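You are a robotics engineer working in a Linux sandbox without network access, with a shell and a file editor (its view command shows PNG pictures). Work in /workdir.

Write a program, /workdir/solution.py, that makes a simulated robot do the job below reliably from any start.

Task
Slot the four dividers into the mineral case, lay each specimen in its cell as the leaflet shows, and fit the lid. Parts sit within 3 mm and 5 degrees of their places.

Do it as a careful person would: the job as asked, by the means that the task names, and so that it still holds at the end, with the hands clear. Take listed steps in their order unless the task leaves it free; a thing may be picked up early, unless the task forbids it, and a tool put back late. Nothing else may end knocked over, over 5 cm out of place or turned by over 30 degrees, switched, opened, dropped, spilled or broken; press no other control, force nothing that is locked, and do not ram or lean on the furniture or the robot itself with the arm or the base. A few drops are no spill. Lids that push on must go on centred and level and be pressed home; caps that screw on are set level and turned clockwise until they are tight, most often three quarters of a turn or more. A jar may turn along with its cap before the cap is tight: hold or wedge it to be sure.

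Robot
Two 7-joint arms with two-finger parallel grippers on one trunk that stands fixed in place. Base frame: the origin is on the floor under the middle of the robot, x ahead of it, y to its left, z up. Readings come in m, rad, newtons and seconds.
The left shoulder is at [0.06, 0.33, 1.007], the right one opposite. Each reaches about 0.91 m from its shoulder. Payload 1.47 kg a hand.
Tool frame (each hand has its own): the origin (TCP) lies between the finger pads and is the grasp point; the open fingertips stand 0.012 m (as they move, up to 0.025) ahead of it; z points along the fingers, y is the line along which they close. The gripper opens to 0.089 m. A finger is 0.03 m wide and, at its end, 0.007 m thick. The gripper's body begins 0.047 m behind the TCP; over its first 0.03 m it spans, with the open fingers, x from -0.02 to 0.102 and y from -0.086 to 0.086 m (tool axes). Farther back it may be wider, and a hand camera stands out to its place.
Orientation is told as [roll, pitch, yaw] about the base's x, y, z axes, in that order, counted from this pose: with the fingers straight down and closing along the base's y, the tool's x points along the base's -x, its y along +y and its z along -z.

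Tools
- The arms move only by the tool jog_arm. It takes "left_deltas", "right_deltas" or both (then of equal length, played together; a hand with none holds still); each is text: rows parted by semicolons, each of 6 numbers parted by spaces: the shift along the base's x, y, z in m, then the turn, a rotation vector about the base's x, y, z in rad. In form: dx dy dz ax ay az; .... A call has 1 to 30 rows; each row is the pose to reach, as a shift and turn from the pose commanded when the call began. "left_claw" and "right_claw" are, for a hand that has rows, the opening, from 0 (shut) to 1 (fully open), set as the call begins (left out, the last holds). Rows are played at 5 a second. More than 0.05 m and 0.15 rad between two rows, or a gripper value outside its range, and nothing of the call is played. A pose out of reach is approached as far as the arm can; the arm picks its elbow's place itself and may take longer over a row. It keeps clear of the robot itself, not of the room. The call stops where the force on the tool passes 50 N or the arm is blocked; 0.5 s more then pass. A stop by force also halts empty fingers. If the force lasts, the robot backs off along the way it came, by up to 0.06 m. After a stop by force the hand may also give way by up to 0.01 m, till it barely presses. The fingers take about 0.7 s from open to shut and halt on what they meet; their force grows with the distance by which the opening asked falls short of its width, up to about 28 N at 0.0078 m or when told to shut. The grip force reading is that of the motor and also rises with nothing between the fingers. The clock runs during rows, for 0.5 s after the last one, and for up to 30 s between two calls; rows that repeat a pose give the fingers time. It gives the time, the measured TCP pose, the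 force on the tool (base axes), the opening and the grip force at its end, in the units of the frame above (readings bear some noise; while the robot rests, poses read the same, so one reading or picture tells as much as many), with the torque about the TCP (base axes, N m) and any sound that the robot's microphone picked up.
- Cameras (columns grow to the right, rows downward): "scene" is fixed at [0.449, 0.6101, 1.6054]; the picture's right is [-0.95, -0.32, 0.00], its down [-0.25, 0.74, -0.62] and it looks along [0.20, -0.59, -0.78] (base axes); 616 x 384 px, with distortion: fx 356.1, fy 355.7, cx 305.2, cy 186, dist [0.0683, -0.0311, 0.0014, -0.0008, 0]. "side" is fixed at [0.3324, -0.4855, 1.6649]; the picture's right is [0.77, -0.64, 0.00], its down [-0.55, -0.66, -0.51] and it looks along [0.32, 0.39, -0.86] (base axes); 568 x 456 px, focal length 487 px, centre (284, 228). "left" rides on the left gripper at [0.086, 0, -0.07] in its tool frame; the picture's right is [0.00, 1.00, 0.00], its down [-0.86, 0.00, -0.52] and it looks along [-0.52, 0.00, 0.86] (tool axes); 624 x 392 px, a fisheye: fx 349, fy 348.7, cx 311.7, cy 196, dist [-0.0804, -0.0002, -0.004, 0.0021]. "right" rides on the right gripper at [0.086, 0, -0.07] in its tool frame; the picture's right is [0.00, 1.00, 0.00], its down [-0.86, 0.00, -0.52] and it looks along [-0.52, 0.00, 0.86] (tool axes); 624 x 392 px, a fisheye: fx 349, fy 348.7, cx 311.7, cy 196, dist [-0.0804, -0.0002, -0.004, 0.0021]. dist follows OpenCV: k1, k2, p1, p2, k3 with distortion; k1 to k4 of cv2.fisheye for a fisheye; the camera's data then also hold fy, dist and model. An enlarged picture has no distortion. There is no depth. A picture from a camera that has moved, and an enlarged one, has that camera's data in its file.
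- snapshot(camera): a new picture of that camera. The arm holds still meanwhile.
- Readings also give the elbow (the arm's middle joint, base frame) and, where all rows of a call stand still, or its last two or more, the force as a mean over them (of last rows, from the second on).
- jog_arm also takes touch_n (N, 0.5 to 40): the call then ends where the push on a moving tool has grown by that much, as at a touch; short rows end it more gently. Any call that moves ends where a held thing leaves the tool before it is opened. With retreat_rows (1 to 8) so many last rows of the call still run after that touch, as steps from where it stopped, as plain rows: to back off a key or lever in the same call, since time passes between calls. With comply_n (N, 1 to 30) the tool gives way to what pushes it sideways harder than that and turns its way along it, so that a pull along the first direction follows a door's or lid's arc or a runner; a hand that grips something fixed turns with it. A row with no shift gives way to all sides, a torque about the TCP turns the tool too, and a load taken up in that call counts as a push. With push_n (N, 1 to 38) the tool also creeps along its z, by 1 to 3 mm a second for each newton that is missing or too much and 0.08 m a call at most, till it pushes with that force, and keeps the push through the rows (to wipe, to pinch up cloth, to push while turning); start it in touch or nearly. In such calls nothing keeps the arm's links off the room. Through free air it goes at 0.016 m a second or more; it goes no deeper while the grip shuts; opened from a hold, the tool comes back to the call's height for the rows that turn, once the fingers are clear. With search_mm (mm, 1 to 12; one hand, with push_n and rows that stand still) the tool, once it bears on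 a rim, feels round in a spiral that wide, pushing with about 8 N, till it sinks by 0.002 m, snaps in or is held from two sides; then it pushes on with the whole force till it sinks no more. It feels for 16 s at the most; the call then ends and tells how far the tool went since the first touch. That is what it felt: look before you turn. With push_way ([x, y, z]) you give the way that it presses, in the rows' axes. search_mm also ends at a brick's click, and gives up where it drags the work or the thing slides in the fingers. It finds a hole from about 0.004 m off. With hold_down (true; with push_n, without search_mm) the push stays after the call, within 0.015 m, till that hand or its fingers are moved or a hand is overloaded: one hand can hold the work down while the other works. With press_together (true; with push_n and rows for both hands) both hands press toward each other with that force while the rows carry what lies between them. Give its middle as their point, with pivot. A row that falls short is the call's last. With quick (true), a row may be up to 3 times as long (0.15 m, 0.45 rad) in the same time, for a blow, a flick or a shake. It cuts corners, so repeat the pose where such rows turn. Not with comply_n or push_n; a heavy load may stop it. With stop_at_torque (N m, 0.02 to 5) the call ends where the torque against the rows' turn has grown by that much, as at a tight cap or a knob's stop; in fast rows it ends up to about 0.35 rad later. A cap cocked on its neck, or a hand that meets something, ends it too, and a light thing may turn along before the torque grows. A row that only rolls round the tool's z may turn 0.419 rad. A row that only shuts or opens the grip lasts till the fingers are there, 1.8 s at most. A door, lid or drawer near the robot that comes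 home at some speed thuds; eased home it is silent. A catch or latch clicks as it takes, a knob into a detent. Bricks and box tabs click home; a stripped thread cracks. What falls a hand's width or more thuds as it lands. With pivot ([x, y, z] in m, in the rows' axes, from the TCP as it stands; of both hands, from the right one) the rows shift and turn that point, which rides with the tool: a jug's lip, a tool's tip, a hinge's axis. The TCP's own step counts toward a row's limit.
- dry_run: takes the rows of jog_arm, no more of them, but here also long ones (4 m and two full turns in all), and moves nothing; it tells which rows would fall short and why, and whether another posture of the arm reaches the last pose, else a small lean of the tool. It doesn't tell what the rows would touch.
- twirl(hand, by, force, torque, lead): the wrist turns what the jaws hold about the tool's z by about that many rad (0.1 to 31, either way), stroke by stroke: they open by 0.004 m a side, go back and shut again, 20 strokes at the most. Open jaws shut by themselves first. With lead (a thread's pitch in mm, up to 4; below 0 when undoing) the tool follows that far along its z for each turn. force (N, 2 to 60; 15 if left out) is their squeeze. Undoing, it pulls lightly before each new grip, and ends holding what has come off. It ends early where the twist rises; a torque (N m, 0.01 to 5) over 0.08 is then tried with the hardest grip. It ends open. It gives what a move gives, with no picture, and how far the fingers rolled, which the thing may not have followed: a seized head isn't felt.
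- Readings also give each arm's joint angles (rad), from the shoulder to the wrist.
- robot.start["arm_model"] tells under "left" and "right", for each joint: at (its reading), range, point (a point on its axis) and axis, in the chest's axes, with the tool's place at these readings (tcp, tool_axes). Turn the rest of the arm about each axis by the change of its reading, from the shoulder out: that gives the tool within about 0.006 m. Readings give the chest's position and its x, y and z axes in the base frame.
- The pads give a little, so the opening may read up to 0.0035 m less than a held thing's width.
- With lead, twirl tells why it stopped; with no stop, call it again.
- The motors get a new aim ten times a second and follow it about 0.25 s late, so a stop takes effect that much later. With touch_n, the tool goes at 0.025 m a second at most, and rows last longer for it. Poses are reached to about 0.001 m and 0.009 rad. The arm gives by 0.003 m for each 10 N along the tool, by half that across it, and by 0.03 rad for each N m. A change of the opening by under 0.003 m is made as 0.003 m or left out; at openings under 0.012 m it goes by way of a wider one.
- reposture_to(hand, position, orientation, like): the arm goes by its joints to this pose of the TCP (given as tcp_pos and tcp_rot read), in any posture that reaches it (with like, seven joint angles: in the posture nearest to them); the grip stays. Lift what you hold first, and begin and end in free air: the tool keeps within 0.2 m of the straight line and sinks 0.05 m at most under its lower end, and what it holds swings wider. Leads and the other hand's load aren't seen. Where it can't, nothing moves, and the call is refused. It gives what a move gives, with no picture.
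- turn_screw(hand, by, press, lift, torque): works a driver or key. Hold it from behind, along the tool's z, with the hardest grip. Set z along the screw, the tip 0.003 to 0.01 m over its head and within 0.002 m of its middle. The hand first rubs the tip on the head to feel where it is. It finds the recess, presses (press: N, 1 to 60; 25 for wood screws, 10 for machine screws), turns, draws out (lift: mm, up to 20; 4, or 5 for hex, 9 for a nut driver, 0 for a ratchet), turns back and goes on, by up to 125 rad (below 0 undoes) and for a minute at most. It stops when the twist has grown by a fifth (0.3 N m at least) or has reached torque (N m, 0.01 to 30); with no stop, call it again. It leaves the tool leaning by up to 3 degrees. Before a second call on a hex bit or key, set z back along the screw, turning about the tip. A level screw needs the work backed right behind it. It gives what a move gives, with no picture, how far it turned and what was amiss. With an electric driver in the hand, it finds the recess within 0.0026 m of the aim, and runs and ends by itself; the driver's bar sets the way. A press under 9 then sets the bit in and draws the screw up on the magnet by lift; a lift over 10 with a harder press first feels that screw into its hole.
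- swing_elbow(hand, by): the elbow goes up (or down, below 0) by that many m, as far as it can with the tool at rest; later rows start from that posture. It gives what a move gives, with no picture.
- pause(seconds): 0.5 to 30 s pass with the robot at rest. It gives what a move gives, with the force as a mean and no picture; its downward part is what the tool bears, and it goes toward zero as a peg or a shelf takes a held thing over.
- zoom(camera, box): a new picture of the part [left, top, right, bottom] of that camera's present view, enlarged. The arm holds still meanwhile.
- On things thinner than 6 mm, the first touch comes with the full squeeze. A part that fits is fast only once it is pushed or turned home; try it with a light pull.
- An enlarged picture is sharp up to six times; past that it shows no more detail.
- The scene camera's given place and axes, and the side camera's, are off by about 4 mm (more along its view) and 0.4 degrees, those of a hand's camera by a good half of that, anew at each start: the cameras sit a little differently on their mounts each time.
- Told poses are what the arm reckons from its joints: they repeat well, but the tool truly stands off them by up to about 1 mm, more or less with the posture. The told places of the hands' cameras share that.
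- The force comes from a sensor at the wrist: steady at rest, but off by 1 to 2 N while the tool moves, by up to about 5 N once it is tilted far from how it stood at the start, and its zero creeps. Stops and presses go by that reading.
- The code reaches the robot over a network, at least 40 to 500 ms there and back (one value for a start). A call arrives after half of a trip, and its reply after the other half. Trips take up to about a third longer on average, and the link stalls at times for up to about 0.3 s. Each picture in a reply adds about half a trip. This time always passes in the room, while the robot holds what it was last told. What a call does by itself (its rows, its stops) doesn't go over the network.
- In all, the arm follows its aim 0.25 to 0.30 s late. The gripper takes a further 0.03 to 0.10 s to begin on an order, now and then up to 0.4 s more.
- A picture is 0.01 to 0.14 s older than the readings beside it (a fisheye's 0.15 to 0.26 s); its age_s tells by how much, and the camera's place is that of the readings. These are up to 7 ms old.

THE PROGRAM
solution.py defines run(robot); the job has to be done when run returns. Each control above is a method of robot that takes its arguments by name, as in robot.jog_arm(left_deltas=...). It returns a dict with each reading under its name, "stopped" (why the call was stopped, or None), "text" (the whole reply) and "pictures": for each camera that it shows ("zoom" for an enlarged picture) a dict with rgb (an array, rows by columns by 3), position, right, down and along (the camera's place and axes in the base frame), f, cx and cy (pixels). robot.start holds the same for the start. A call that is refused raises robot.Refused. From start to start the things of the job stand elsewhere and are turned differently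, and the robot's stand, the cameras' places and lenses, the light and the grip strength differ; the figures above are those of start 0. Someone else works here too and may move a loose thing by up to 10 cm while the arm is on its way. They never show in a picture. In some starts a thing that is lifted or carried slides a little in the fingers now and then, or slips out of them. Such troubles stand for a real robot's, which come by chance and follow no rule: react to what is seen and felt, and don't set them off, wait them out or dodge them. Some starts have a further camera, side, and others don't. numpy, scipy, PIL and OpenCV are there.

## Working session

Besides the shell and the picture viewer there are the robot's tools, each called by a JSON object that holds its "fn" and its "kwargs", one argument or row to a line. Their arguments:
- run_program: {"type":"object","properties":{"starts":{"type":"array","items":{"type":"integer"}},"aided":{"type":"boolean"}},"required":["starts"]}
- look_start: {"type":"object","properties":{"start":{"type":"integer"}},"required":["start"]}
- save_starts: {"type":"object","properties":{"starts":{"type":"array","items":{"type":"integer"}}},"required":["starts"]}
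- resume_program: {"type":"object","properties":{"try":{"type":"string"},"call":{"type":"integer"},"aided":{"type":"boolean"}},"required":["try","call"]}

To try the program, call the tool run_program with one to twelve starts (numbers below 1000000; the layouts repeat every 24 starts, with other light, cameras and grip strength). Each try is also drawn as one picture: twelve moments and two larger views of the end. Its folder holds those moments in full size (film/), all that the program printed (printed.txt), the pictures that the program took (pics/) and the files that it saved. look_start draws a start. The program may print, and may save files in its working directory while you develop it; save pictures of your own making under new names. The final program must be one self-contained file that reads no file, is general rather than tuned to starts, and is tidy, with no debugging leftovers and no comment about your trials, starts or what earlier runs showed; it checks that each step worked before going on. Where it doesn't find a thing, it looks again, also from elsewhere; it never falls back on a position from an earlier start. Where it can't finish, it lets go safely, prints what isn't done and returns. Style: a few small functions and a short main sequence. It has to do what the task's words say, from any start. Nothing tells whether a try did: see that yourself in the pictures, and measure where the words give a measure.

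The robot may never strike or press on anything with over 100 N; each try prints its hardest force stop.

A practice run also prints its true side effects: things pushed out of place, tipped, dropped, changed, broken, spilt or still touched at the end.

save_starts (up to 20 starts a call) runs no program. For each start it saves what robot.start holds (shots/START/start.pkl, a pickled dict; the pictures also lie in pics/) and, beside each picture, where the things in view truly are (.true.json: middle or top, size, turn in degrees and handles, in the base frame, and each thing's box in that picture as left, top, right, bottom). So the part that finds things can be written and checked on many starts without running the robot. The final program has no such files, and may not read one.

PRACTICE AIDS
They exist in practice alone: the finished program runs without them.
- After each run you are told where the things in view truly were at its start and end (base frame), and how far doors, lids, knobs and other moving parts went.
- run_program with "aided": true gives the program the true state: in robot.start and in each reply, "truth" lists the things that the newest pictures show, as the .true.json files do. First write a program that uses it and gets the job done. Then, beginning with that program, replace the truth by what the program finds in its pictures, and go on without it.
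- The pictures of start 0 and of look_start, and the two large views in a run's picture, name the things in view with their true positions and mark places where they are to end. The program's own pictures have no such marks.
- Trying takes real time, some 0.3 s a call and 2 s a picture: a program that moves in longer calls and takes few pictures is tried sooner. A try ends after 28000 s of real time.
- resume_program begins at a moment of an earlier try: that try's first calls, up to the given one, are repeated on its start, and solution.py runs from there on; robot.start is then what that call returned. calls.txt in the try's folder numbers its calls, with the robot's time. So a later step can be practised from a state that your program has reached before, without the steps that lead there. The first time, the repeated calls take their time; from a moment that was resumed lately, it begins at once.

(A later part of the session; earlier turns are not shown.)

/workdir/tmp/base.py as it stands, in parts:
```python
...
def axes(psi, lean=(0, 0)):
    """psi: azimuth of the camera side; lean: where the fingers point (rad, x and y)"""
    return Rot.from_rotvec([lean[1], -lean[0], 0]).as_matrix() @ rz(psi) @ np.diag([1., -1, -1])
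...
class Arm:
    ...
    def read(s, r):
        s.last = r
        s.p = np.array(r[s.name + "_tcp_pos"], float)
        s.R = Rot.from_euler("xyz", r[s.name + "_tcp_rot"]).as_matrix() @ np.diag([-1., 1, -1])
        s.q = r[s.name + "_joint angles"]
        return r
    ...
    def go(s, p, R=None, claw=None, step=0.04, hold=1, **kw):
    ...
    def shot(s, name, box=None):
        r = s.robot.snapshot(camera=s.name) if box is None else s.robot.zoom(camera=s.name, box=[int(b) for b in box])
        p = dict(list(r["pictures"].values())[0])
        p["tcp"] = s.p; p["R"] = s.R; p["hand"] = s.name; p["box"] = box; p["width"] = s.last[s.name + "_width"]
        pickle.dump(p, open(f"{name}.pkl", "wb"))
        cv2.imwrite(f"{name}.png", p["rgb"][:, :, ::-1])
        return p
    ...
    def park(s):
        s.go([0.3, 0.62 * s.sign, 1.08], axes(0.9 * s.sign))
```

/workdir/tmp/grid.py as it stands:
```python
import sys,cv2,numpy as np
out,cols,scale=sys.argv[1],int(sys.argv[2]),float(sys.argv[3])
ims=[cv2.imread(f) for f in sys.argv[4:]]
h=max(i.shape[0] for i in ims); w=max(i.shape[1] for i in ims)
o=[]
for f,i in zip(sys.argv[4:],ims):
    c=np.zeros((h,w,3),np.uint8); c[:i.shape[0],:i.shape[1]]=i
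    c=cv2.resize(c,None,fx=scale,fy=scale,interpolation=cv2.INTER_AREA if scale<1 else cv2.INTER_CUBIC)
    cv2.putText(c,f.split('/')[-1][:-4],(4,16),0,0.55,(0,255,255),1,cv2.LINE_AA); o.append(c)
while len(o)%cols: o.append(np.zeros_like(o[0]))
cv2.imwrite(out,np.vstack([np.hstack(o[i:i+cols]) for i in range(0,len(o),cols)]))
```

{"fn": "run_program", "kwargs": {
  "starts": [1]
}}

```text
start 1: the program ran to its end; ended at 115 s after 78 calls; force stops 0; side effects: none; picture: runs/007_start1/film.png
truly, at the start (base frame, m): mineral case middle [0.675, -0.045, 0.767], turned -90.0 degrees; long divider middle [0.55, 0.22, 0.76], turned -90.0 degrees; short divider middle [0.77, -0.31, 0.76], turned -90.0 degrees; long divider middle [0.59, 0.22, 0.76], turned -90.0 degrees; short divider middle [0.81, -0.31, 0.76], turned -90.0 degrees; jasper specimen middle [0.657, -0.43, 0.759], turned -156.0 degrees; malachite specimen middle [0.589, -0.245, 0.759], turned 164.0 degrees; quartz specimen middle [0.73, -0.241, 0.759], turned 160.0 degrees; sodalite specimen middle [0.713, -0.371, 0.759], turned -49.0 degrees; sulphur specimen middle [0.651, -0.237, 0.759], turned -19.0 degrees; amethyst specimen middle [0.595, -0.366, 0.759], turned 63.0 degrees; rhodonite specimen middle [0.563, -0.31, 0.759], turned -104.0 degrees; obsidian specimen middle [0.75, -0.448, 0.755], turned -38.0 degrees; calcite specimen middle [0.721, -0.293, 0.759], turned 6.0 degrees; glazed case lid middle [0.73, 0.225, 0.764], turned -90.0 degrees; blue craft board middle [0.685, -0.045, 0.748], turned -90.0 degrees
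truly, at the end (base frame, m): mineral case middle [0.675, -0.045, 0.767], turned -90.0 degrees; long divider middle [0.55, 0.22, 0.76], turned -90.0 degrees; short divider middle [0.77, -0.31, 0.76], turned -90.0 degrees; long divider middle [0.59, 0.22, 0.76], turned -90.0 degrees; short divider middle [0.81, -0.31, 0.76], turned -90.0 degrees; jasper specimen middle [0.657, -0.43, 0.759], turned -156.0 degrees; malachite specimen middle [0.589, -0.245, 0.759], turned 164.0 degrees; quartz specimen middle [0.73, -0.241, 0.759], turned 160.0 degrees; sodalite specimen middle [0.713, -0.371, 0.759], turned -49.0 degrees; sulphur specimen middle [0.651, -0.237, 0.759], turned -19.0 degrees; amethyst specimen middle [0.595, -0.366, 0.759], turned 63.0 degrees; rhodonite specimen middle [0.563, -0.31, 0.759], turned -104.0 degrees; obsidian specimen middle [0.75, -0.448, 0.755], turned -38.0 degrees; calcite specimen middle [0.721, -0.293, 0.759], turned 6.0 degrees; glazed case lid middle [0.73, 0.225, 0.764], turned -90.0 degrees; blue craft board middle [0.685, -0.045, 0.748], turned -90.0 degrees
74 None F [0.7, 0.2, 0.0] w 0.0 22.0 q7 0.037 t 79.8 []
right [ 0.6  -0.1   0.83] err [ 0.5 -0.5 -0.3] [-0.1  0.2 -0. ] st 0.470 None F [0.4, 0.0, 0.1] w 0.0 22.6 q7 0.031 t 80.9 []
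right [ 0.6  -0.1   0.85] err [-0.3  0.6  0.3] [-0.1  0.2 -0. ] st 0.473 None F [0.5, 0.1, 0.3] w 0.0 22.8 q7 0.045 t 82.0 []
right [ 0.5  -0.05  0.95] err [0.  0.1 0.1] [ 0.  -0.3  0.3] st 0.484 None F [-0.2, 0.2, 0.7] w 0.0 23.2 q7 0.501 t 83.7 []
left [0.45 0.35 1.05] err [ 0.6  0.1 -0.1] [ 0.2 -0.  -0.2] st 0.428 None F [-0.2, 0.2, 0.2] w 0.0889 0.1 q7 1.574 t 86.1 []
right [ 0.5  -0.05  0.95] err [ 0.2 -0.2 -0.1] [ 0.2 -0.3 -0.3] st 0.484 None F [0.3, 0.1, 0.1] w 0.0 23.4 q7 2.046 t 89.4 []
left [0.5001 0.2045 1.0141] err [-0.6 -0.3  0.1] [-0.2  0.1 -0. ] st 0.398 None F [0.2, -0.1, -0.1] w 0.0889 0.1 q7 1.009 t 91.9 []
right [ 0.5  -0.05  0.95] err [ 0.2 -0.2 -0.1] [-0.   0.   0.1] st 0.483 None F [0.6, 0.2, -0.1] w 0.0889 0.0 q7 2.044 t 94.3 []
POSE 0 1 [ 0.5002 -0.0502  0.9499] [[-0.0038, -1.0, 0.005], [-1.0, 0.0038, 0.004], [-0.004, -0.005, -1.0]] 0.0889
right [ 0.5  -0.05  0.95] err [-0.7  0.  -0.1] [0. 0. 0.] st 0.483 None F [0.4, -0.3, 0.0] w 0.0402 0.1 q7 2.047 t 97.4 []
POSE 0 0.45 [ 0.4993 -0.05    0.9499] [[-0.0038, -1.0, 0.005], [-1.0, 0.0038, 0.004], [-0.004, -0.005, -1.0]] 0.0402
right [ 0.5  -0.05  0.95] err [ 0.2 -0.4 -0.1] [0. 0. 0.] st 0.483 None F [0.3, -0.2, 0.1] w 0.0043 0.1 q7 2.044 t 100.4 []
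POSE 0 0.05 [ 0.5002 -0.0504  0.9499] [[-0.0038, -1.0, 0.005], [-1.0, 0.0038, 0.004], [-0.004, -0.005, -1.0]] 0.0043
right [ 0.5  -0.05  0.95] err [0.5 0.2 0.1] [-0.1 -0.2  0.1] st 0.484 None F [0.5, 0.0, 0.3] w 0.0043 0.1 q7 0.506 t 104.4 []
left [0.5001 0.2045 1.0141] err [0.7 0.3 0.3] [-0.2  0.1  0. ] st 0.398 None F [0.2, -0.1, 0.0] w 0.0889 0.1 q7 1.009 t 105.5 []
right [ 0.5  -0.05  0.95] err [-0.7  0.6  0. ] [0. 0. 0.] st 0.484 None F [0.2, 0.0, 0.4] w 0.0889 0.0 q7 0.51 t 108.0 []
POSE 1 1 [ 0.4993 -0.0494  0.95  ] [[1.0, 0.0016, 0.003], [0.0016, -1.0, -0.002], [0.003, 0.002, -1.0]] 0.0889
right [ 0.5  -0.05  0.95] err [ 0.1 -0.8  0.1] [0. 0. 0.] st 0.484 None F [0.2, -0.1, 0.1] w 0.0402 0.0 q7 0.506 t 110.9 []
POSE 1 0.45 [ 0.5001 -0.0508  0.9501] [[1.0, 0.0016, 0.003], [0.0016, -1.0, -0.002], [0.003, 0.002, -1.0]] 0.0402
right [ 0.5  -0.05  0.95] err [0.6 0.1 0.3] [0. 0. 0.] st 0.484 None F [0.6, -0.2, 0.3] w 0.0039 0.2 q7 0.506 t 113.9 []
POSE 1 0.05 [ 0.5006 -0.0499  0.9503] [[1.0, 0.0016, 0.003], [0.0016, -1.0, -0.002], [0.003, 0.002, -1.0]] 0.0039
```

```bash
cd /workdir/runs/007_start1; cat printed.txt | cut -c1-330 | head -52; python3 ../../tmp/grid.py ../../tmp/v1.png 3 1 leaf0.png leaf1.png leafq?.png;  python3 ../../tmp/grid.py ../../tmp/v2.png 3 1 g0_1.png g0_0.45.png g0_0.05.png g1_1.png h0_0.45.png h1_0.45.png
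```

```text
left [0.45 0.35 1.08] err [ 0.3 -0.1  0.2] [-0.1 -0.2 -0.3] st 0.449 None F [0.0, -0.1, -0.1] w 0.0889 0.1 q7 1.501 t 8.3 []
left [0.3  0.62 1.08] err [-0.4 -0.3 -0.3] [-0.1  0.2  0.1] st 0.439 None F [0.0, -0.2, 0.3] w 0.0889 0.1 q7 0.365 t 10.8 []
right [ 0.5  -0.3   1.05] err [-0.7  0.3 -0.2] [ 0.2  0.1 -0.1] st 0.466 None F [0.2, -0.1, 0.2] w 0.0889 0.0 q7 0.084 t 16.2 []
right [ 0.62  -0.175  0.95 ] err [ 0.6 -0.3 -0.4] [0.3 0.  0.1] st 0.490 None F [0.1, -0.1, 0.0] w 0.0889 0.0 q7 -2.271 t 21.3 []
right [ 0.74  -0.175  0.89 ] err [-0.4 -0.3 -0.3] [ 0.   0.1 -0.1] st 0.562 None F [-0.4, 0.3, 0.1] w 0.0889 0.0 q7 -2.683 t 23.0 []
right [ 0.76  -0.175  0.87 ] err [0.3 0.2 1.2] [ 0.1  0.  -0.1] st 0.565 None F [0.4, -0.1, 0.3] w 0.0889 0.0 q7 -2.665 t 24.4 []
right [ 0.6   -0.175  0.95 ] err [ 0.  -0.6 -0.1] [-0.2 -0.4  0.3] st 0.472 None F [0.0, 0.0, 0.5] w 0.0889 0.1 q7 -2.255 t 27.5 []
right [ 0.548 -0.12   0.85 ] err [-0.5  0.7 -0.5] [-0.1 -0.   0.1] st 0.464 None F [0.3, -0.3, 0.1] w 0.0889 0.0 q7 -1.192 t 30.2 []
right [ 0.5  -0.12  0.85] err [0.  0.  0.3] [-0.1  0.1 -0.1] st 0.421 None F [0.1, 0.0, 0.2] w 0.0889 0.1 q7 -2.468 t 33.0 []
right [ 0.5   -0.12   0.775] err [ 0.3  0.  -0.1] [0.  0.1 0. ] st 0.413 None F [0.4, -0.1, 0.1] w 0.0889 0.0 q7 -2.461 t 35.1 []
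right [ 0.5   -0.12   0.745] err [ 0.2  0.2 13.1] [ 0.1 -0.1 -0. ] st 0.413 stopped in row 1 (right hand): the force on the tool changed by as much as was asked; the commanded pose now lies on the row's line, as far along as the tool got F [0.3, -0.4, 0.2] w 0.0889 0.0 q7 -2.456 t 36.8 ["stopped in row 1 (right hand): the force 
TOUCH 1 [ 0.5002 -0.1198  0.7581] 0.0889 [0.3, -0.4, 0.2] ['chest position: [0.0002, -0.0, 1.0072]', 'chest axes: [[1.0, 0.0, 0.0], [0.0, 1.0, 0.0], [0.0, 0.0, 1.0]]', "stopped in row 1 (right hand): the force on the tool changed by as much as was asked; the commanded pose now lies on the row's line, as far along as the tool got
right [ 0.5   -0.12   0.775] err [-0.3 -0.6 -0.3] [-0.1  0.   0. ] st 0.412 None F [0.4, -0.3, 0.2] w 0.0889 0.0 q7 -2.457 t 37.9 []
right [ 0.5   -0.12   0.775] err [0.3 0.8 0.4] [0.  0.1 0. ] st 0.413 None F [0.2, -0.3, -0.2] w 0.071 0.0 q7 -2.456 t 40.4 []
right [ 0.5   -0.12   0.745] err [ 0.1 -0.3 13.8] [ 0.1 -0.2 -0.1] st 0.413 stopped in row 1 (right hand): the force on the tool changed by as much as was asked; the commanded pose now lies on the row's line, as far along as the tool got F [0.3, -0.5, 1.1] w 0.071 0.1 q7 -2.452 t 42.1 ["stopped in row 1 (right hand): the force o
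TOUCH 0.8 [ 0.5001 -0.1203  0.7588] 0.071 [0.3, -0.5, 1.1] ['chest position: [0.0002, -0.0, 1.0072]', 'chest axes: [[1.0, 0.0, 0.0], [0.0, 1.0, 0.0], [0.0, 0.0, 1.0]]', "stopped in row 1 (right hand): the force on the tool changed by as much as was asked; the commanded pose now lies on the row's line, as far along as the tool go
right [ 0.5   -0.12   0.775] err [-0.3  0.4  0.1] [-0.1  0.2  0.1] st 0.412 None F [0.4, -0.2, 0.6] w 0.071 0.0 q7 -2.454 t 43.2 []
right [ 0.5   -0.12   0.775] err [0.1 0.3 0.4] [0. 0. 0.] st 0.413 None F [0.3, -0.3, 0.0] w 0.0526 0.0 q7 -2.454 t 45.3 []
right [ 0.5   -0.12   0.745] err [ 0.2 -0.6 17.6] [ 0.1 -0.1 -0.1] st 0.413 stopped in row 1 (right hand): the force on the tool changed by as much as was asked; the commanded pose now lies on the row's line, as far along as the tool got F [0.3, -0.8, 1.0] w 0.0526 0.0 q7 -2.449 t 46.8 ["stopped in row 1 (right hand): the force 
TOUCH 0.6 [ 0.5002 -0.1206  0.7626] 0.0526 [0.3, -0.8, 1.0] ['chest position: [0.0002, -0.0, 1.0072]', 'chest axes: [[1.0, 0.0, 0.0], [0.0, 1.0, 0.0], [0.0, 0.0, 1.0]]', "stopped in row 1 (right hand): the force on the tool changed by as much as was asked; the commanded pose now lies on the row's line, as far along as the tool g
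right [ 0.5   -0.12   0.775] err [-0.1  0.4  0. ] [-0.1  0.1  0.1] st 0.412 None F [0.3, 0.0, -0.3] w 0.0526 0.1 q7 -2.45 t 47.9 []
right [ 0.5   -0.12   0.775] err [0.  0.4 0. ] [0. 0. 0.] st 0.413 None F [0.5, -0.3, 0.0] w 0.0402 0.1 q7 -2.45 t 49.9 []
right [ 0.5   -0.12   0.745] err [ 0.3 -0.6 19.5] [-0.  -0.1 -0.1] st 0.413 stopped in row 1 (right hand): the force on the tool changed by as much as was asked; the commanded pose now lies on the row's line, as far along as the tool got F [0.2, -0.7, 1.0] w 0.0402 0.0 q7 -2.447 t 51.4 ["stopped in row 1 (right hand): the force 
TOUCH 0.45 [ 0.5003 -0.1206  0.7645] 0.0402 [0.2, -0.7, 1.0] ['chest position: [0.0002, -0.0, 1.0072]', 'chest axes: [[1.0, 0.0, 0.0], [0.0, 1.0, 0.0], [0.0, 0.0, 1.0]]', "stopped in row 1 (right hand): the force on the tool changed by as much as was asked; the commanded pose now lies on the row's line, as far along as the tool 
right [ 0.5   -0.12   0.775] err [ 0.4  0.2 -0.1] [0.1 0.1 0.1] st 0.413 None F [0.3, -0.2, 0.1] w 0.0402 0.0 q7 -2.449 t 52.5 []
right [ 0.5   -0.12   0.775] err [ 0.4  0.3 -0.1] [0. 0. 0.] st 0.413 None F [0.6, 0.0, 0.2] w 0.0269 0.2 q7 -2.449 t 54.5 []
right [ 0.5   -0.12   0.745] err [-0.8  0.1 20.5] [-0.1 -0.1 -0.1] st 0.413 stopped in row 1 (right hand): the force on the tool changed by as much as was asked; the commanded pose now lies on the row's line, as far along as the tool got F [0.7, 0.1, 0.5] w 0.0269 0.1 q7 -2.443 t 55.9 ["stopped in row 1 (right hand): the force o
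TOUCH 0.3 [ 0.4992 -0.1199  0.7655] 0.0269 [0.7, 0.1, 0.5] ['chest position: [0.0002, -0.0, 1.0072]', 'chest axes: [[1.0, 0.0, 0.0], [0.0, 1.0, 0.0], [0.0, 0.0, 1.0]]', "stopped in row 1 (right hand): the force on the tool changed by as much as was asked; the commanded pose now lies on the row's line, as far along as the tool go
right [ 0.5   -0.12   0.775] err [ 0.2  0.3 -0.4] [ 0.  -0.   0.1] st 0.413 None F [0.1, -0.3, -0.2] w 0.0269 0.1 q7 -2.445 t 57.0 []
right [ 0.5   -0.12   0.775] err [-0.4 -0.9  0.3] [0.  0.1 0. ] st 0.413 None F [0.1, -0.3, -0.1] w 0.0129 0.2 q7 -2.447 t 59.1 []
right [ 0.5   -0.12   0.745] err [ 0.4 -0.2 20.5] [ 0.  -0.1 -0.1] st 0.413 stopped in row 1 (right hand): the force on the tool changed by as much as was asked; the commanded pose now lies on the row's line, as far along as the tool got F [0.3, -0.4, 0.4] w 0.0129 0.0 q7 -2.442 t 60.5 ["stopped in row 1 (right hand): the force 
TOUCH 0.15 [ 0.5004 -0.1202  0.7655] 0.0129 [0.3, -0.4, 0.4] ['chest position: [0.0002, -0.0, 1.0072]', 'chest axes: [[1.0, 0.0, 0.0], [0.0, 1.0, 0.0], [0.0, 0.0, 1.0]]', "stopped in row 1 (right hand): the force on the tool changed by as much as was asked; the commanded pose now lies on the row's line, as far along as the tool 
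right [ 0.5   -0.12   0.775] err [-0.1 -0.5 -0.3] [0.  0.1 0. ] st 0.412 None F [0.0, -0.1, 0.0] w 0.0129 0.0 q7 -2.445 t 61.6 []
right [ 0.5   -0.12   0.775] err [-0.4  1.   0.7] [0. 0. 0.] st 0.413 None F [0.1, -0.4, -0.1] w 0.0 23.1 q7 -2.442 t 63.7 []
right [ 0.5   -0.12   0.745] err [ 0.2 -0.3 19.7] [0. 0. 0.] st 0.413 stopped in row 1 (right hand): the force on the tool changed by as much as was asked; the commanded pose now lies on the row's line, as far along as the tool got F [0.5, -0.5, 0.7] w 0.0 22.7 q7 -2.438 t 65.1 ["stopped in row 1 (right hand): the force on the t
TOUCH 0.0 [ 0.5002 -0.1203  0.7647] 0.0 [0.5, -0.5, 0.7] ['chest position: [0.0002, -0.0, 1.0072]', 'chest axes: [[1.0, 0.0, 0.0], [0.0, 1.0, 0.0], [0.0, 0.0, 1.0]]', "stopped in row 1 (right hand): the force on the tool changed by as much as was asked; the commanded pose now lies on the row's line, as far along as the tool got"
right [ 0.5   -0.12   0.775] err [-0.8  1.2 -0.5] [ 0.  -0.   0.1] st 0.413 None F [0.5, 0.1, 0.0] w 0.0 22.4 q7 -2.438 t 66.2 []
right [ 0.6  -0.1   0.85] err [ 0.3 -0.7  0.2] [ 0.2 -0.1 -0.1] st 0.473 None F [0.1, -0.1, -0.1] w 0.0 22.7 q7 0.04 t 71.2 []
right [ 0.6  -0.1   0.85] err [0.5 0.  0.3] [-0.3  0.   0.1] st 0.473 None F [0.5, -0.1, -0.1] w 0.0 22.9 q7 0.047 t 72.3 []
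right [ 0.6  -0.1   0.85] err [-0.4  0.4  0.3] [ 0.1 -0.2  0. ] st 0.473 None F [0.3, -0.4, 0.0] w 0.0 22.5 q7 0.044 t 73.3 []
right [ 0.6  -0.1   0.85] err [ 0.5 -0.4  0. ] [ 0.1 -0.2  0. ] st 0.473 None F [0.4, -0.1, -0.1] w 0.0 22.5 q7 0.04 t 74.5 []
right [ 0.6  -0.1   0.85] err [-0.1 -0.4 -0.3] [-0.1  0.2 -0. ] st 0.473 None F [0.4, -0.2, 0.0] w 0.0 22.6 q7 0.04 t 75.6 []
right [ 0.6  -0.1   0.85] err [ 0.2  0.6 -0.1] [-0.1  0.2 -0. ] st 0.473 None F [0.3, -0.1, 0.3] w 0.0 22.9 q7 0.042 t 76.7 []
right [ 0.6004 -0.1003  0.85  ] err [-0.6 -0.1 -0.3] [-0.   0.2 -0.2] st 0.473 None F [0.3, 0.1, 0.1] w 0.0 22.7 q7 0.04 t 77.7 []
right [ 0.6008 -0.1006  0.85  ] err [ 0.2 -0.1  0.3] [ 0.3 -0.4  0.2] st 0.473 None F [0.3, 0.2, 0.3] w 0.0 22.1 q7 0.031 t 78.8 []
right [ 0.6012 -0.1009  0.85  ] err [-0.1  0.1  0.1] [-0.1 -0.3  0. ] st 0.474 None F [0.7, 0.2, 0.0] w 0.0 22.0 q7 0.037 t 79.8 []
right [ 0.6  -0.1   0.83] err [ 0.5 -0.5 -0.3] [-0.1  0.2 -0. ] st 0.470 None F [0.4, 0.0, 0.1] w 0.0 22.6 q7 0.031 t 80.9 []
right [ 0.6  -0.1   0.85] err [-0.3  0.6  0.3] [-0.1  0.2 -0. ] st 0.473 None F [0.5, 0.1, 0.3] w 0.0 22.8 q7 0.045 t 82.0 []
right [ 0.5  -0.05  0.95] err [0.  0.1 0.1] [ 0.  -0.3  0.3] st 0.484 None F [-0.2, 0.2, 0.7] w 0.0 23.2 q7 0.501 t 83.7 []
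left [0.45 0.35 1.05] err [ 0.6  0.1 -0.1] [ 0.2 -0.  -0.2] st 0.428 None F [-0.2, 0.2, 0.2] w 0.0889 0.1 q7 1.574 t 86.1 []
right [ 0.5  -0.05  0.95] err [ 0.2 -0.2 -0.1] [ 0.2 -0.3 -0.3] st 0.484 None F [0.3, 0.1, 0.1] w 0.0 23.4 q7 2.046 t 89.4 []
left [0.5001 0.2045 1.0141] err [-0.6 -0.3  0.1] [-0.2  0.1 -0. ] st 0.398 None F [0.2, -0.1, -0.1] w 0.0889 0.1 q7 1.009 t 91.9 []
```

View /workdir/tmp/v1.png

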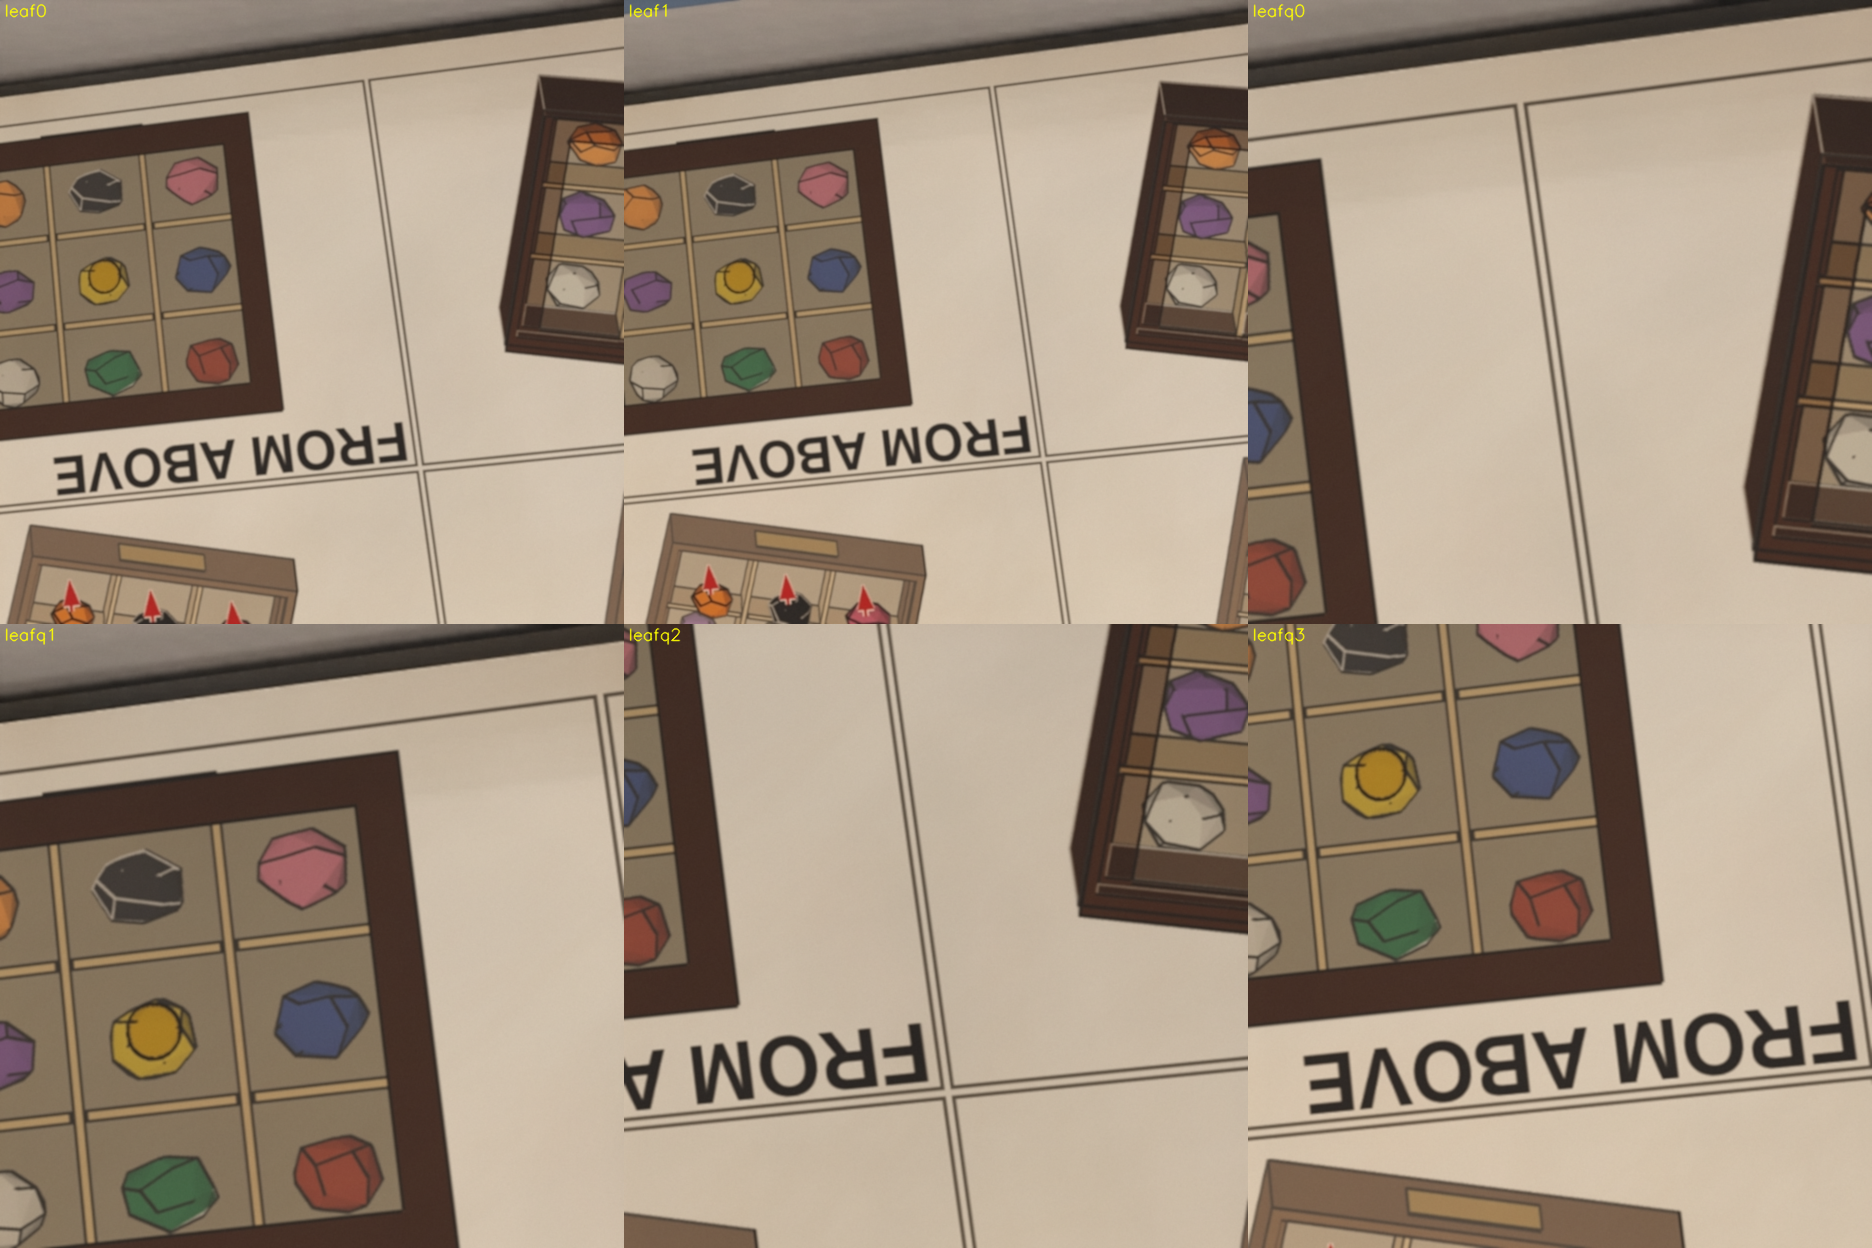

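View /workdir/tmp/v2.png

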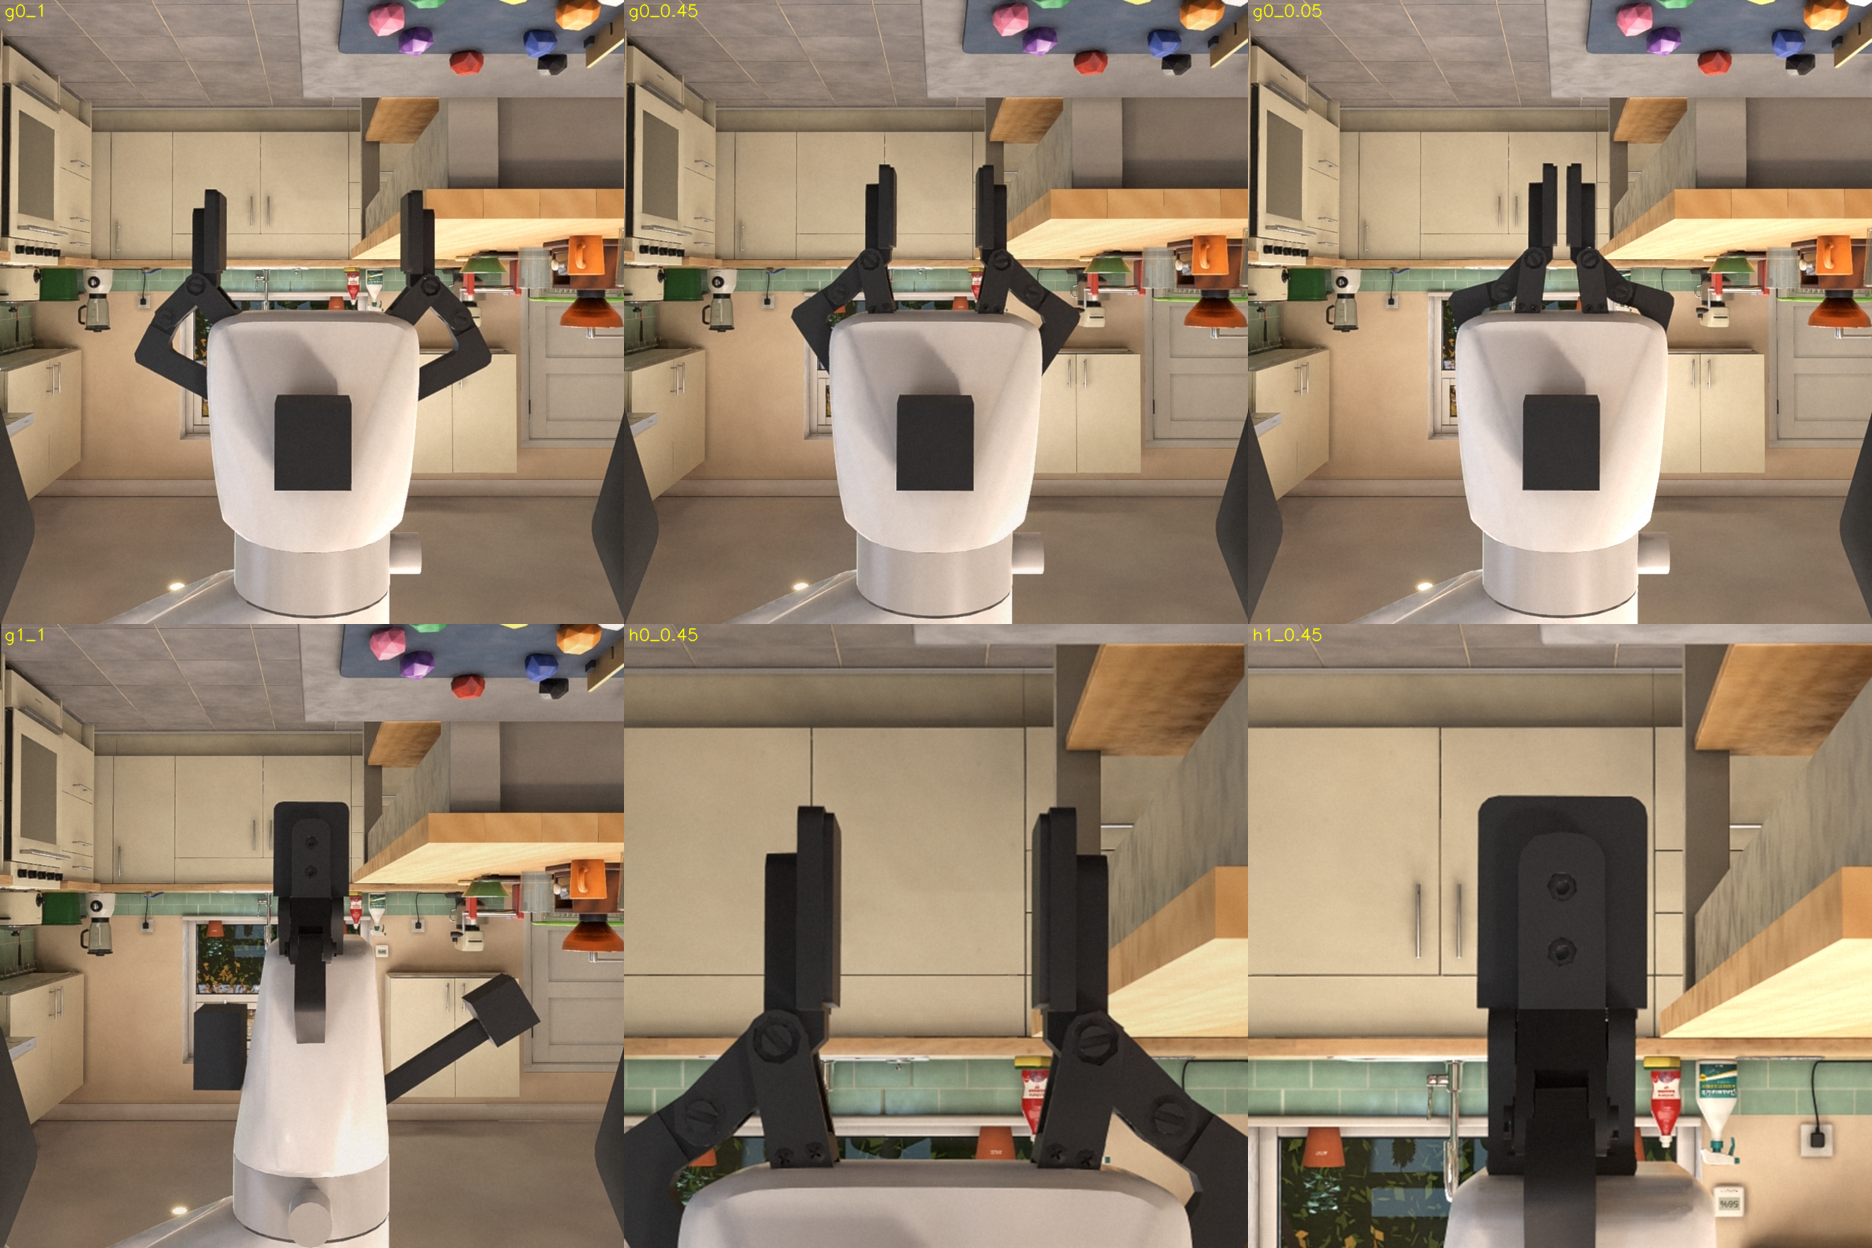

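```bash
cd /workdir; cat tmp/base.py > solution.py; cat >> solution.py <<'E'

def run(robot):
    L, R = Arm(robot, "left"), Arm(robot, "right")
    cy = -0.045
    L.go([0.45, 0.35, 1.08], axes(1.5)); L.park()
    R.go([0.5, -0.3, 1.05], axes(0))
    R.go([0.64, cy, 0.86], axes(0, (0.35, 0)))
    c = np.zeros(6); p0, R0_ = R.p, R.R; n = [0]
    def step(rows, tag, pic=True, **kw):
        nonlocal c
        r = R.read(robot.jog_arm(right_deltas=";".join(" ".join("%.5f" % (v / 1000) for v in row) for row in rows), **kw))
        c = c + np.array(rows[-1])
        m = np.r_[R.p - p0, Rot.from_matrix(R.R @ R0_.T).as_rotvec()] * 1000
        print(n[0], tag, "cmd", c.round(1), "err", (m - c).round(1))
        if pic:
            p = R.shot(f"t{n[0]}", [190, 80, 434, 324]); p["cmd"] = c; pickle.dump(p, open(f"t{n[0]}.pkl", "wb"))
        n[0] += 1
    Z = [0] * 6
    for i in range(4): step([Z, Z], "zero")
    for i in range(3):
        R.read(robot.pause(seconds=1)); print("pause", ((R.p - p0) * 1000).round(1))
    for i in range(6): step([[0.2, 0, 0, 0, 0, 0]], "x+.2")
    for i in range(6): step([[0, 0.2, 0, 0, 0, 0]] * 4, "y+.2")
    for i in range(6): step([[0, 0, 0, 0, 0, 2]] * 2, "rz+2")
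    for i in range(6): step([[0, 0, -2, 0, 0, 0]] * 2, "z-2")
    for i in range(4): step([[0, 0, 2, 0, 0, 0]], "z+2 touch", touch_n=5)
    for i in range(3):
        step([[0, 20, 0, 0, 0, 0]] * 2, "y+20", False); step([[0, -20, 0, 0, 0, 0]] * 2, "y-20")
        step([[0, -20, 0, 0, 0, 0]] * 2, "y-20", False); step([[0, 20, 0, 0, 0, 0]] * 2, "y+20")
E
```

```text
(no output)
```

{"fn": "run_program", "kwargs": {
  "starts": [1]
}}

```text
start 1: the program ran to its end; ended at 81 s after 90 calls; force stops 0; side effects: none; picture: runs/008_start1/film.png
truly, at the start (base frame, m): mineral case middle [0.675, -0.045, 0.767], turned -90.0 degrees; long divider middle [0.55, 0.22, 0.76], turned -90.0 degrees; short divider middle [0.77, -0.31, 0.76], turned -90.0 degrees; long divider middle [0.59, 0.22, 0.76], turned -90.0 degrees; short divider middle [0.81, -0.31, 0.76], turned -90.0 degrees; jasper specimen middle [0.657, -0.43, 0.759], turned -156.0 degrees; malachite specimen middle [0.589, -0.245, 0.759], turned 164.0 degrees; quartz specimen middle [0.73, -0.241, 0.759], turned 160.0 degrees; sodalite specimen middle [0.713, -0.371, 0.759], turned -49.0 degrees; sulphur specimen middle [0.651, -0.237, 0.759], turned -19.0 degrees; amethyst specimen middle [0.595, -0.366, 0.759], turned 63.0 degrees; rhodonite specimen middle [0.563, -0.31, 0.759], turned -104.0 degrees; obsidian specimen middle [0.75, -0.448, 0.755], turned -38.0 degrees; calcite specimen middle [0.721, -0.293, 0.759], turned 6.0 degrees; glazed case lid middle [0.73, 0.225, 0.764], turned -90.0 degrees; blue craft board middle [0.685, -0.045, 0.748], turned -90.0 degrees
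truly, at the end (base frame, m): mineral case middle [0.675, -0.045, 0.767], turned -90.0 degrees; long divider middle [0.55, 0.22, 0.76], turned -90.0 degrees; short divider middle [0.77, -0.31, 0.76], turned -90.0 degrees; long divider middle [0.59, 0.22, 0.76], turned -90.0 degrees; short divider middle [0.81, -0.31, 0.76], turned -90.0 degrees; jasper specimen middle [0.657, -0.43, 0.759], turned -156.0 degrees; malachite specimen middle [0.589, -0.245, 0.759], turned 164.0 degrees; quartz specimen middle [0.73, -0.241, 0.759], turned 160.0 degrees; sodalite specimen middle [0.713, -0.371, 0.759], turned -49.0 degrees; sulphur specimen middle [0.651, -0.237, 0.759], turned -19.0 degrees; amethyst specimen middle [0.595, -0.366, 0.759], turned 63.0 degrees; rhodonite specimen middle [0.563, -0.31, 0.759], turned -104.0 degrees; obsidian specimen middle [0.75, -0.448, 0.755], turned -38.0 degrees; calcite specimen middle [0.721, -0.293, 0.759], turned 6.0 degrees; glazed case lid middle [0.73, 0.225, 0.764], turned -90.0 degrees; blue craft board middle [0.685, -0.045, 0.748], turned -90.0 degrees
 -0.  -2. ]
13 y+.2 cmd [1.2 0.8 0.  0.  0.  0. ] err [ 0.6 -0.3  0.3 -0.  -0.  -2. ]
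14 y+.2 cmd [1.2 1.  0.  0.  0.  0. ] err [ 0.6 -0.5  0.3 -0.  -0.  -2. ]
15 y+.2 cmd [1.2 1.2 0.  0.  0.  0. ] err [ 0.6 -0.7  0.3 -0.  -0.  -2. ]
16 rz+2 cmd [1.2 1.2 0.  0.  0.  2. ] err [ 0.7 -0.7  0.3 -0.  -0.  -4. ]
17 rz+2 cmd [1.2 1.2 0.  0.  0.  4. ] err [ 0.6 -0.7  0.3 -0.  -0.  -6. ]
18 rz+2 cmd [1.2 1.2 0.  0.  0.  6. ] err [-0.2 -0.3  0.5  0.  -0.   1. ]
19 rz+2 cmd [1.2 1.2 0.  0.  0.  8. ] err [-0.2 -0.3  0.5  0.  -0.  -1. ]
20 rz+2 cmd [ 1.2  1.2  0.   0.   0.  10. ] err [-0.2 -0.3  0.5  0.  -0.  -3. ]
21 rz+2 cmd [ 1.2  1.2  0.   0.   0.  12. ] err [-0.2 -0.3  0.5  0.  -0.  -5. ]
22 z-2 cmd [ 1.2  1.2 -2.   0.   0.  12. ] err [-0.1 -0.3  0.5  0.  -0.  -5. ]
23 z-2 cmd [ 1.2  1.2 -4.   0.   0.  12. ] err [-0.1 -0.   0.1  0.  -0.  -5. ]
24 z-2 cmd [ 1.2  1.2 -6.   0.   0.  12. ] err [-0.   0.1  0.2  0.  -0.  -5. ]
25 z-2 cmd [ 1.2  1.2 -8.   0.   0.  12. ] err [-0.  -0.1  0.3  0.  -0.  -5. ]
26 z-2 cmd [  1.2   1.2 -10.    0.    0.   12. ] err [ 0.4  0.4 -0.   0.  -0.  -5. ]
27 z-2 cmd [  1.2   1.2 -12.    0.    0.   12. ] err [ 0.3  0.2 -0.1  0.  -0.  -5. ]
28 z+2 touch cmd [  1.2   1.2 -10.    0.    0.   12. ] err [ 0.1  0.3  0.1  0.  -0.  -5. ]
29 z+2 touch cmd [ 1.2  1.2 -8.   0.   0.  12. ] err [ 0.2  0.3  0.4  0.  -0.  -5. ]
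30 z+2 touch cmd [ 1.2  1.2 -6.   0.   0.  12. ] err [ 0.3  0.3  0.2  0.  -0.  -5. ]
31 z+2 touch cmd [ 1.2  1.2 -4.   0.   0.  12. ] err [ 0.2  0.4  0.2  0.  -0.  -5. ]
32 y+20 cmd [ 1.2 21.2 -4.   0.   0.  12. ] err [ 0.1  0.3  0.3 -0.  -0.  -3. ]
33 y-20 cmd [ 1.2  1.2 -4.   0.   0.  12. ] err [ 0.5 -0.8 -0.3  0.  -0.  -5. ]
34 y-20 cmd [  1.2 -18.8  -4.    0.    0.   12. ] err [ 0.6 -0.5 -0.   0.  -0.  -5. ]
35 y+20 cmd [ 1.2  1.2 -4.   0.   0.  12. ] err [-0.2  0.4 -0.1 -0.  -0.  -3. ]
36 y+20 cmd [ 1.2 21.2 -4.   0.   0.  12. ] err [ 0.2  0.2 -0.3  0.  -0.  -5. ]
37 y-20 cmd [ 1.2  1.2 -4.   0.   0.  12. ] err [ 0.1 -0.1  0.2  0.  -2.  -5. ]
38 y-20 cmd [  1.2 -18.8  -4.    0.    0.   12. ] err [ 0.9 -0.1 -0.3  0.  -0.  -5. ]
39 y+20 cmd [ 1.2  1.2 -4.   0.   0.  12. ] err [ 0.1  0.3  0.2 -0.  -0.  -3. ]
40 y+20 cmd [ 1.2 21.2 -4.   0.   0.  12. ] err [ 0.2  0.1  0.3  0.  -0.  -5. ]
41 y-20 cmd [ 1.2  1.2 -4.   0.   0.  12. ] err [-0.1  0.2  0.3  0.  -0.  -5. ]
42 y-20 cmd [  1.2 -18.8  -4.    0.    0.   12. ] err [ 0.1 -0.5 -0.1  0.  -0.  -5. ]
43 y+20 cmd [ 1.2  1.2 -4.   0.   0.  12. ] err [ 0.7  0.2 -0.  -0.  -0.  -3. ]
```

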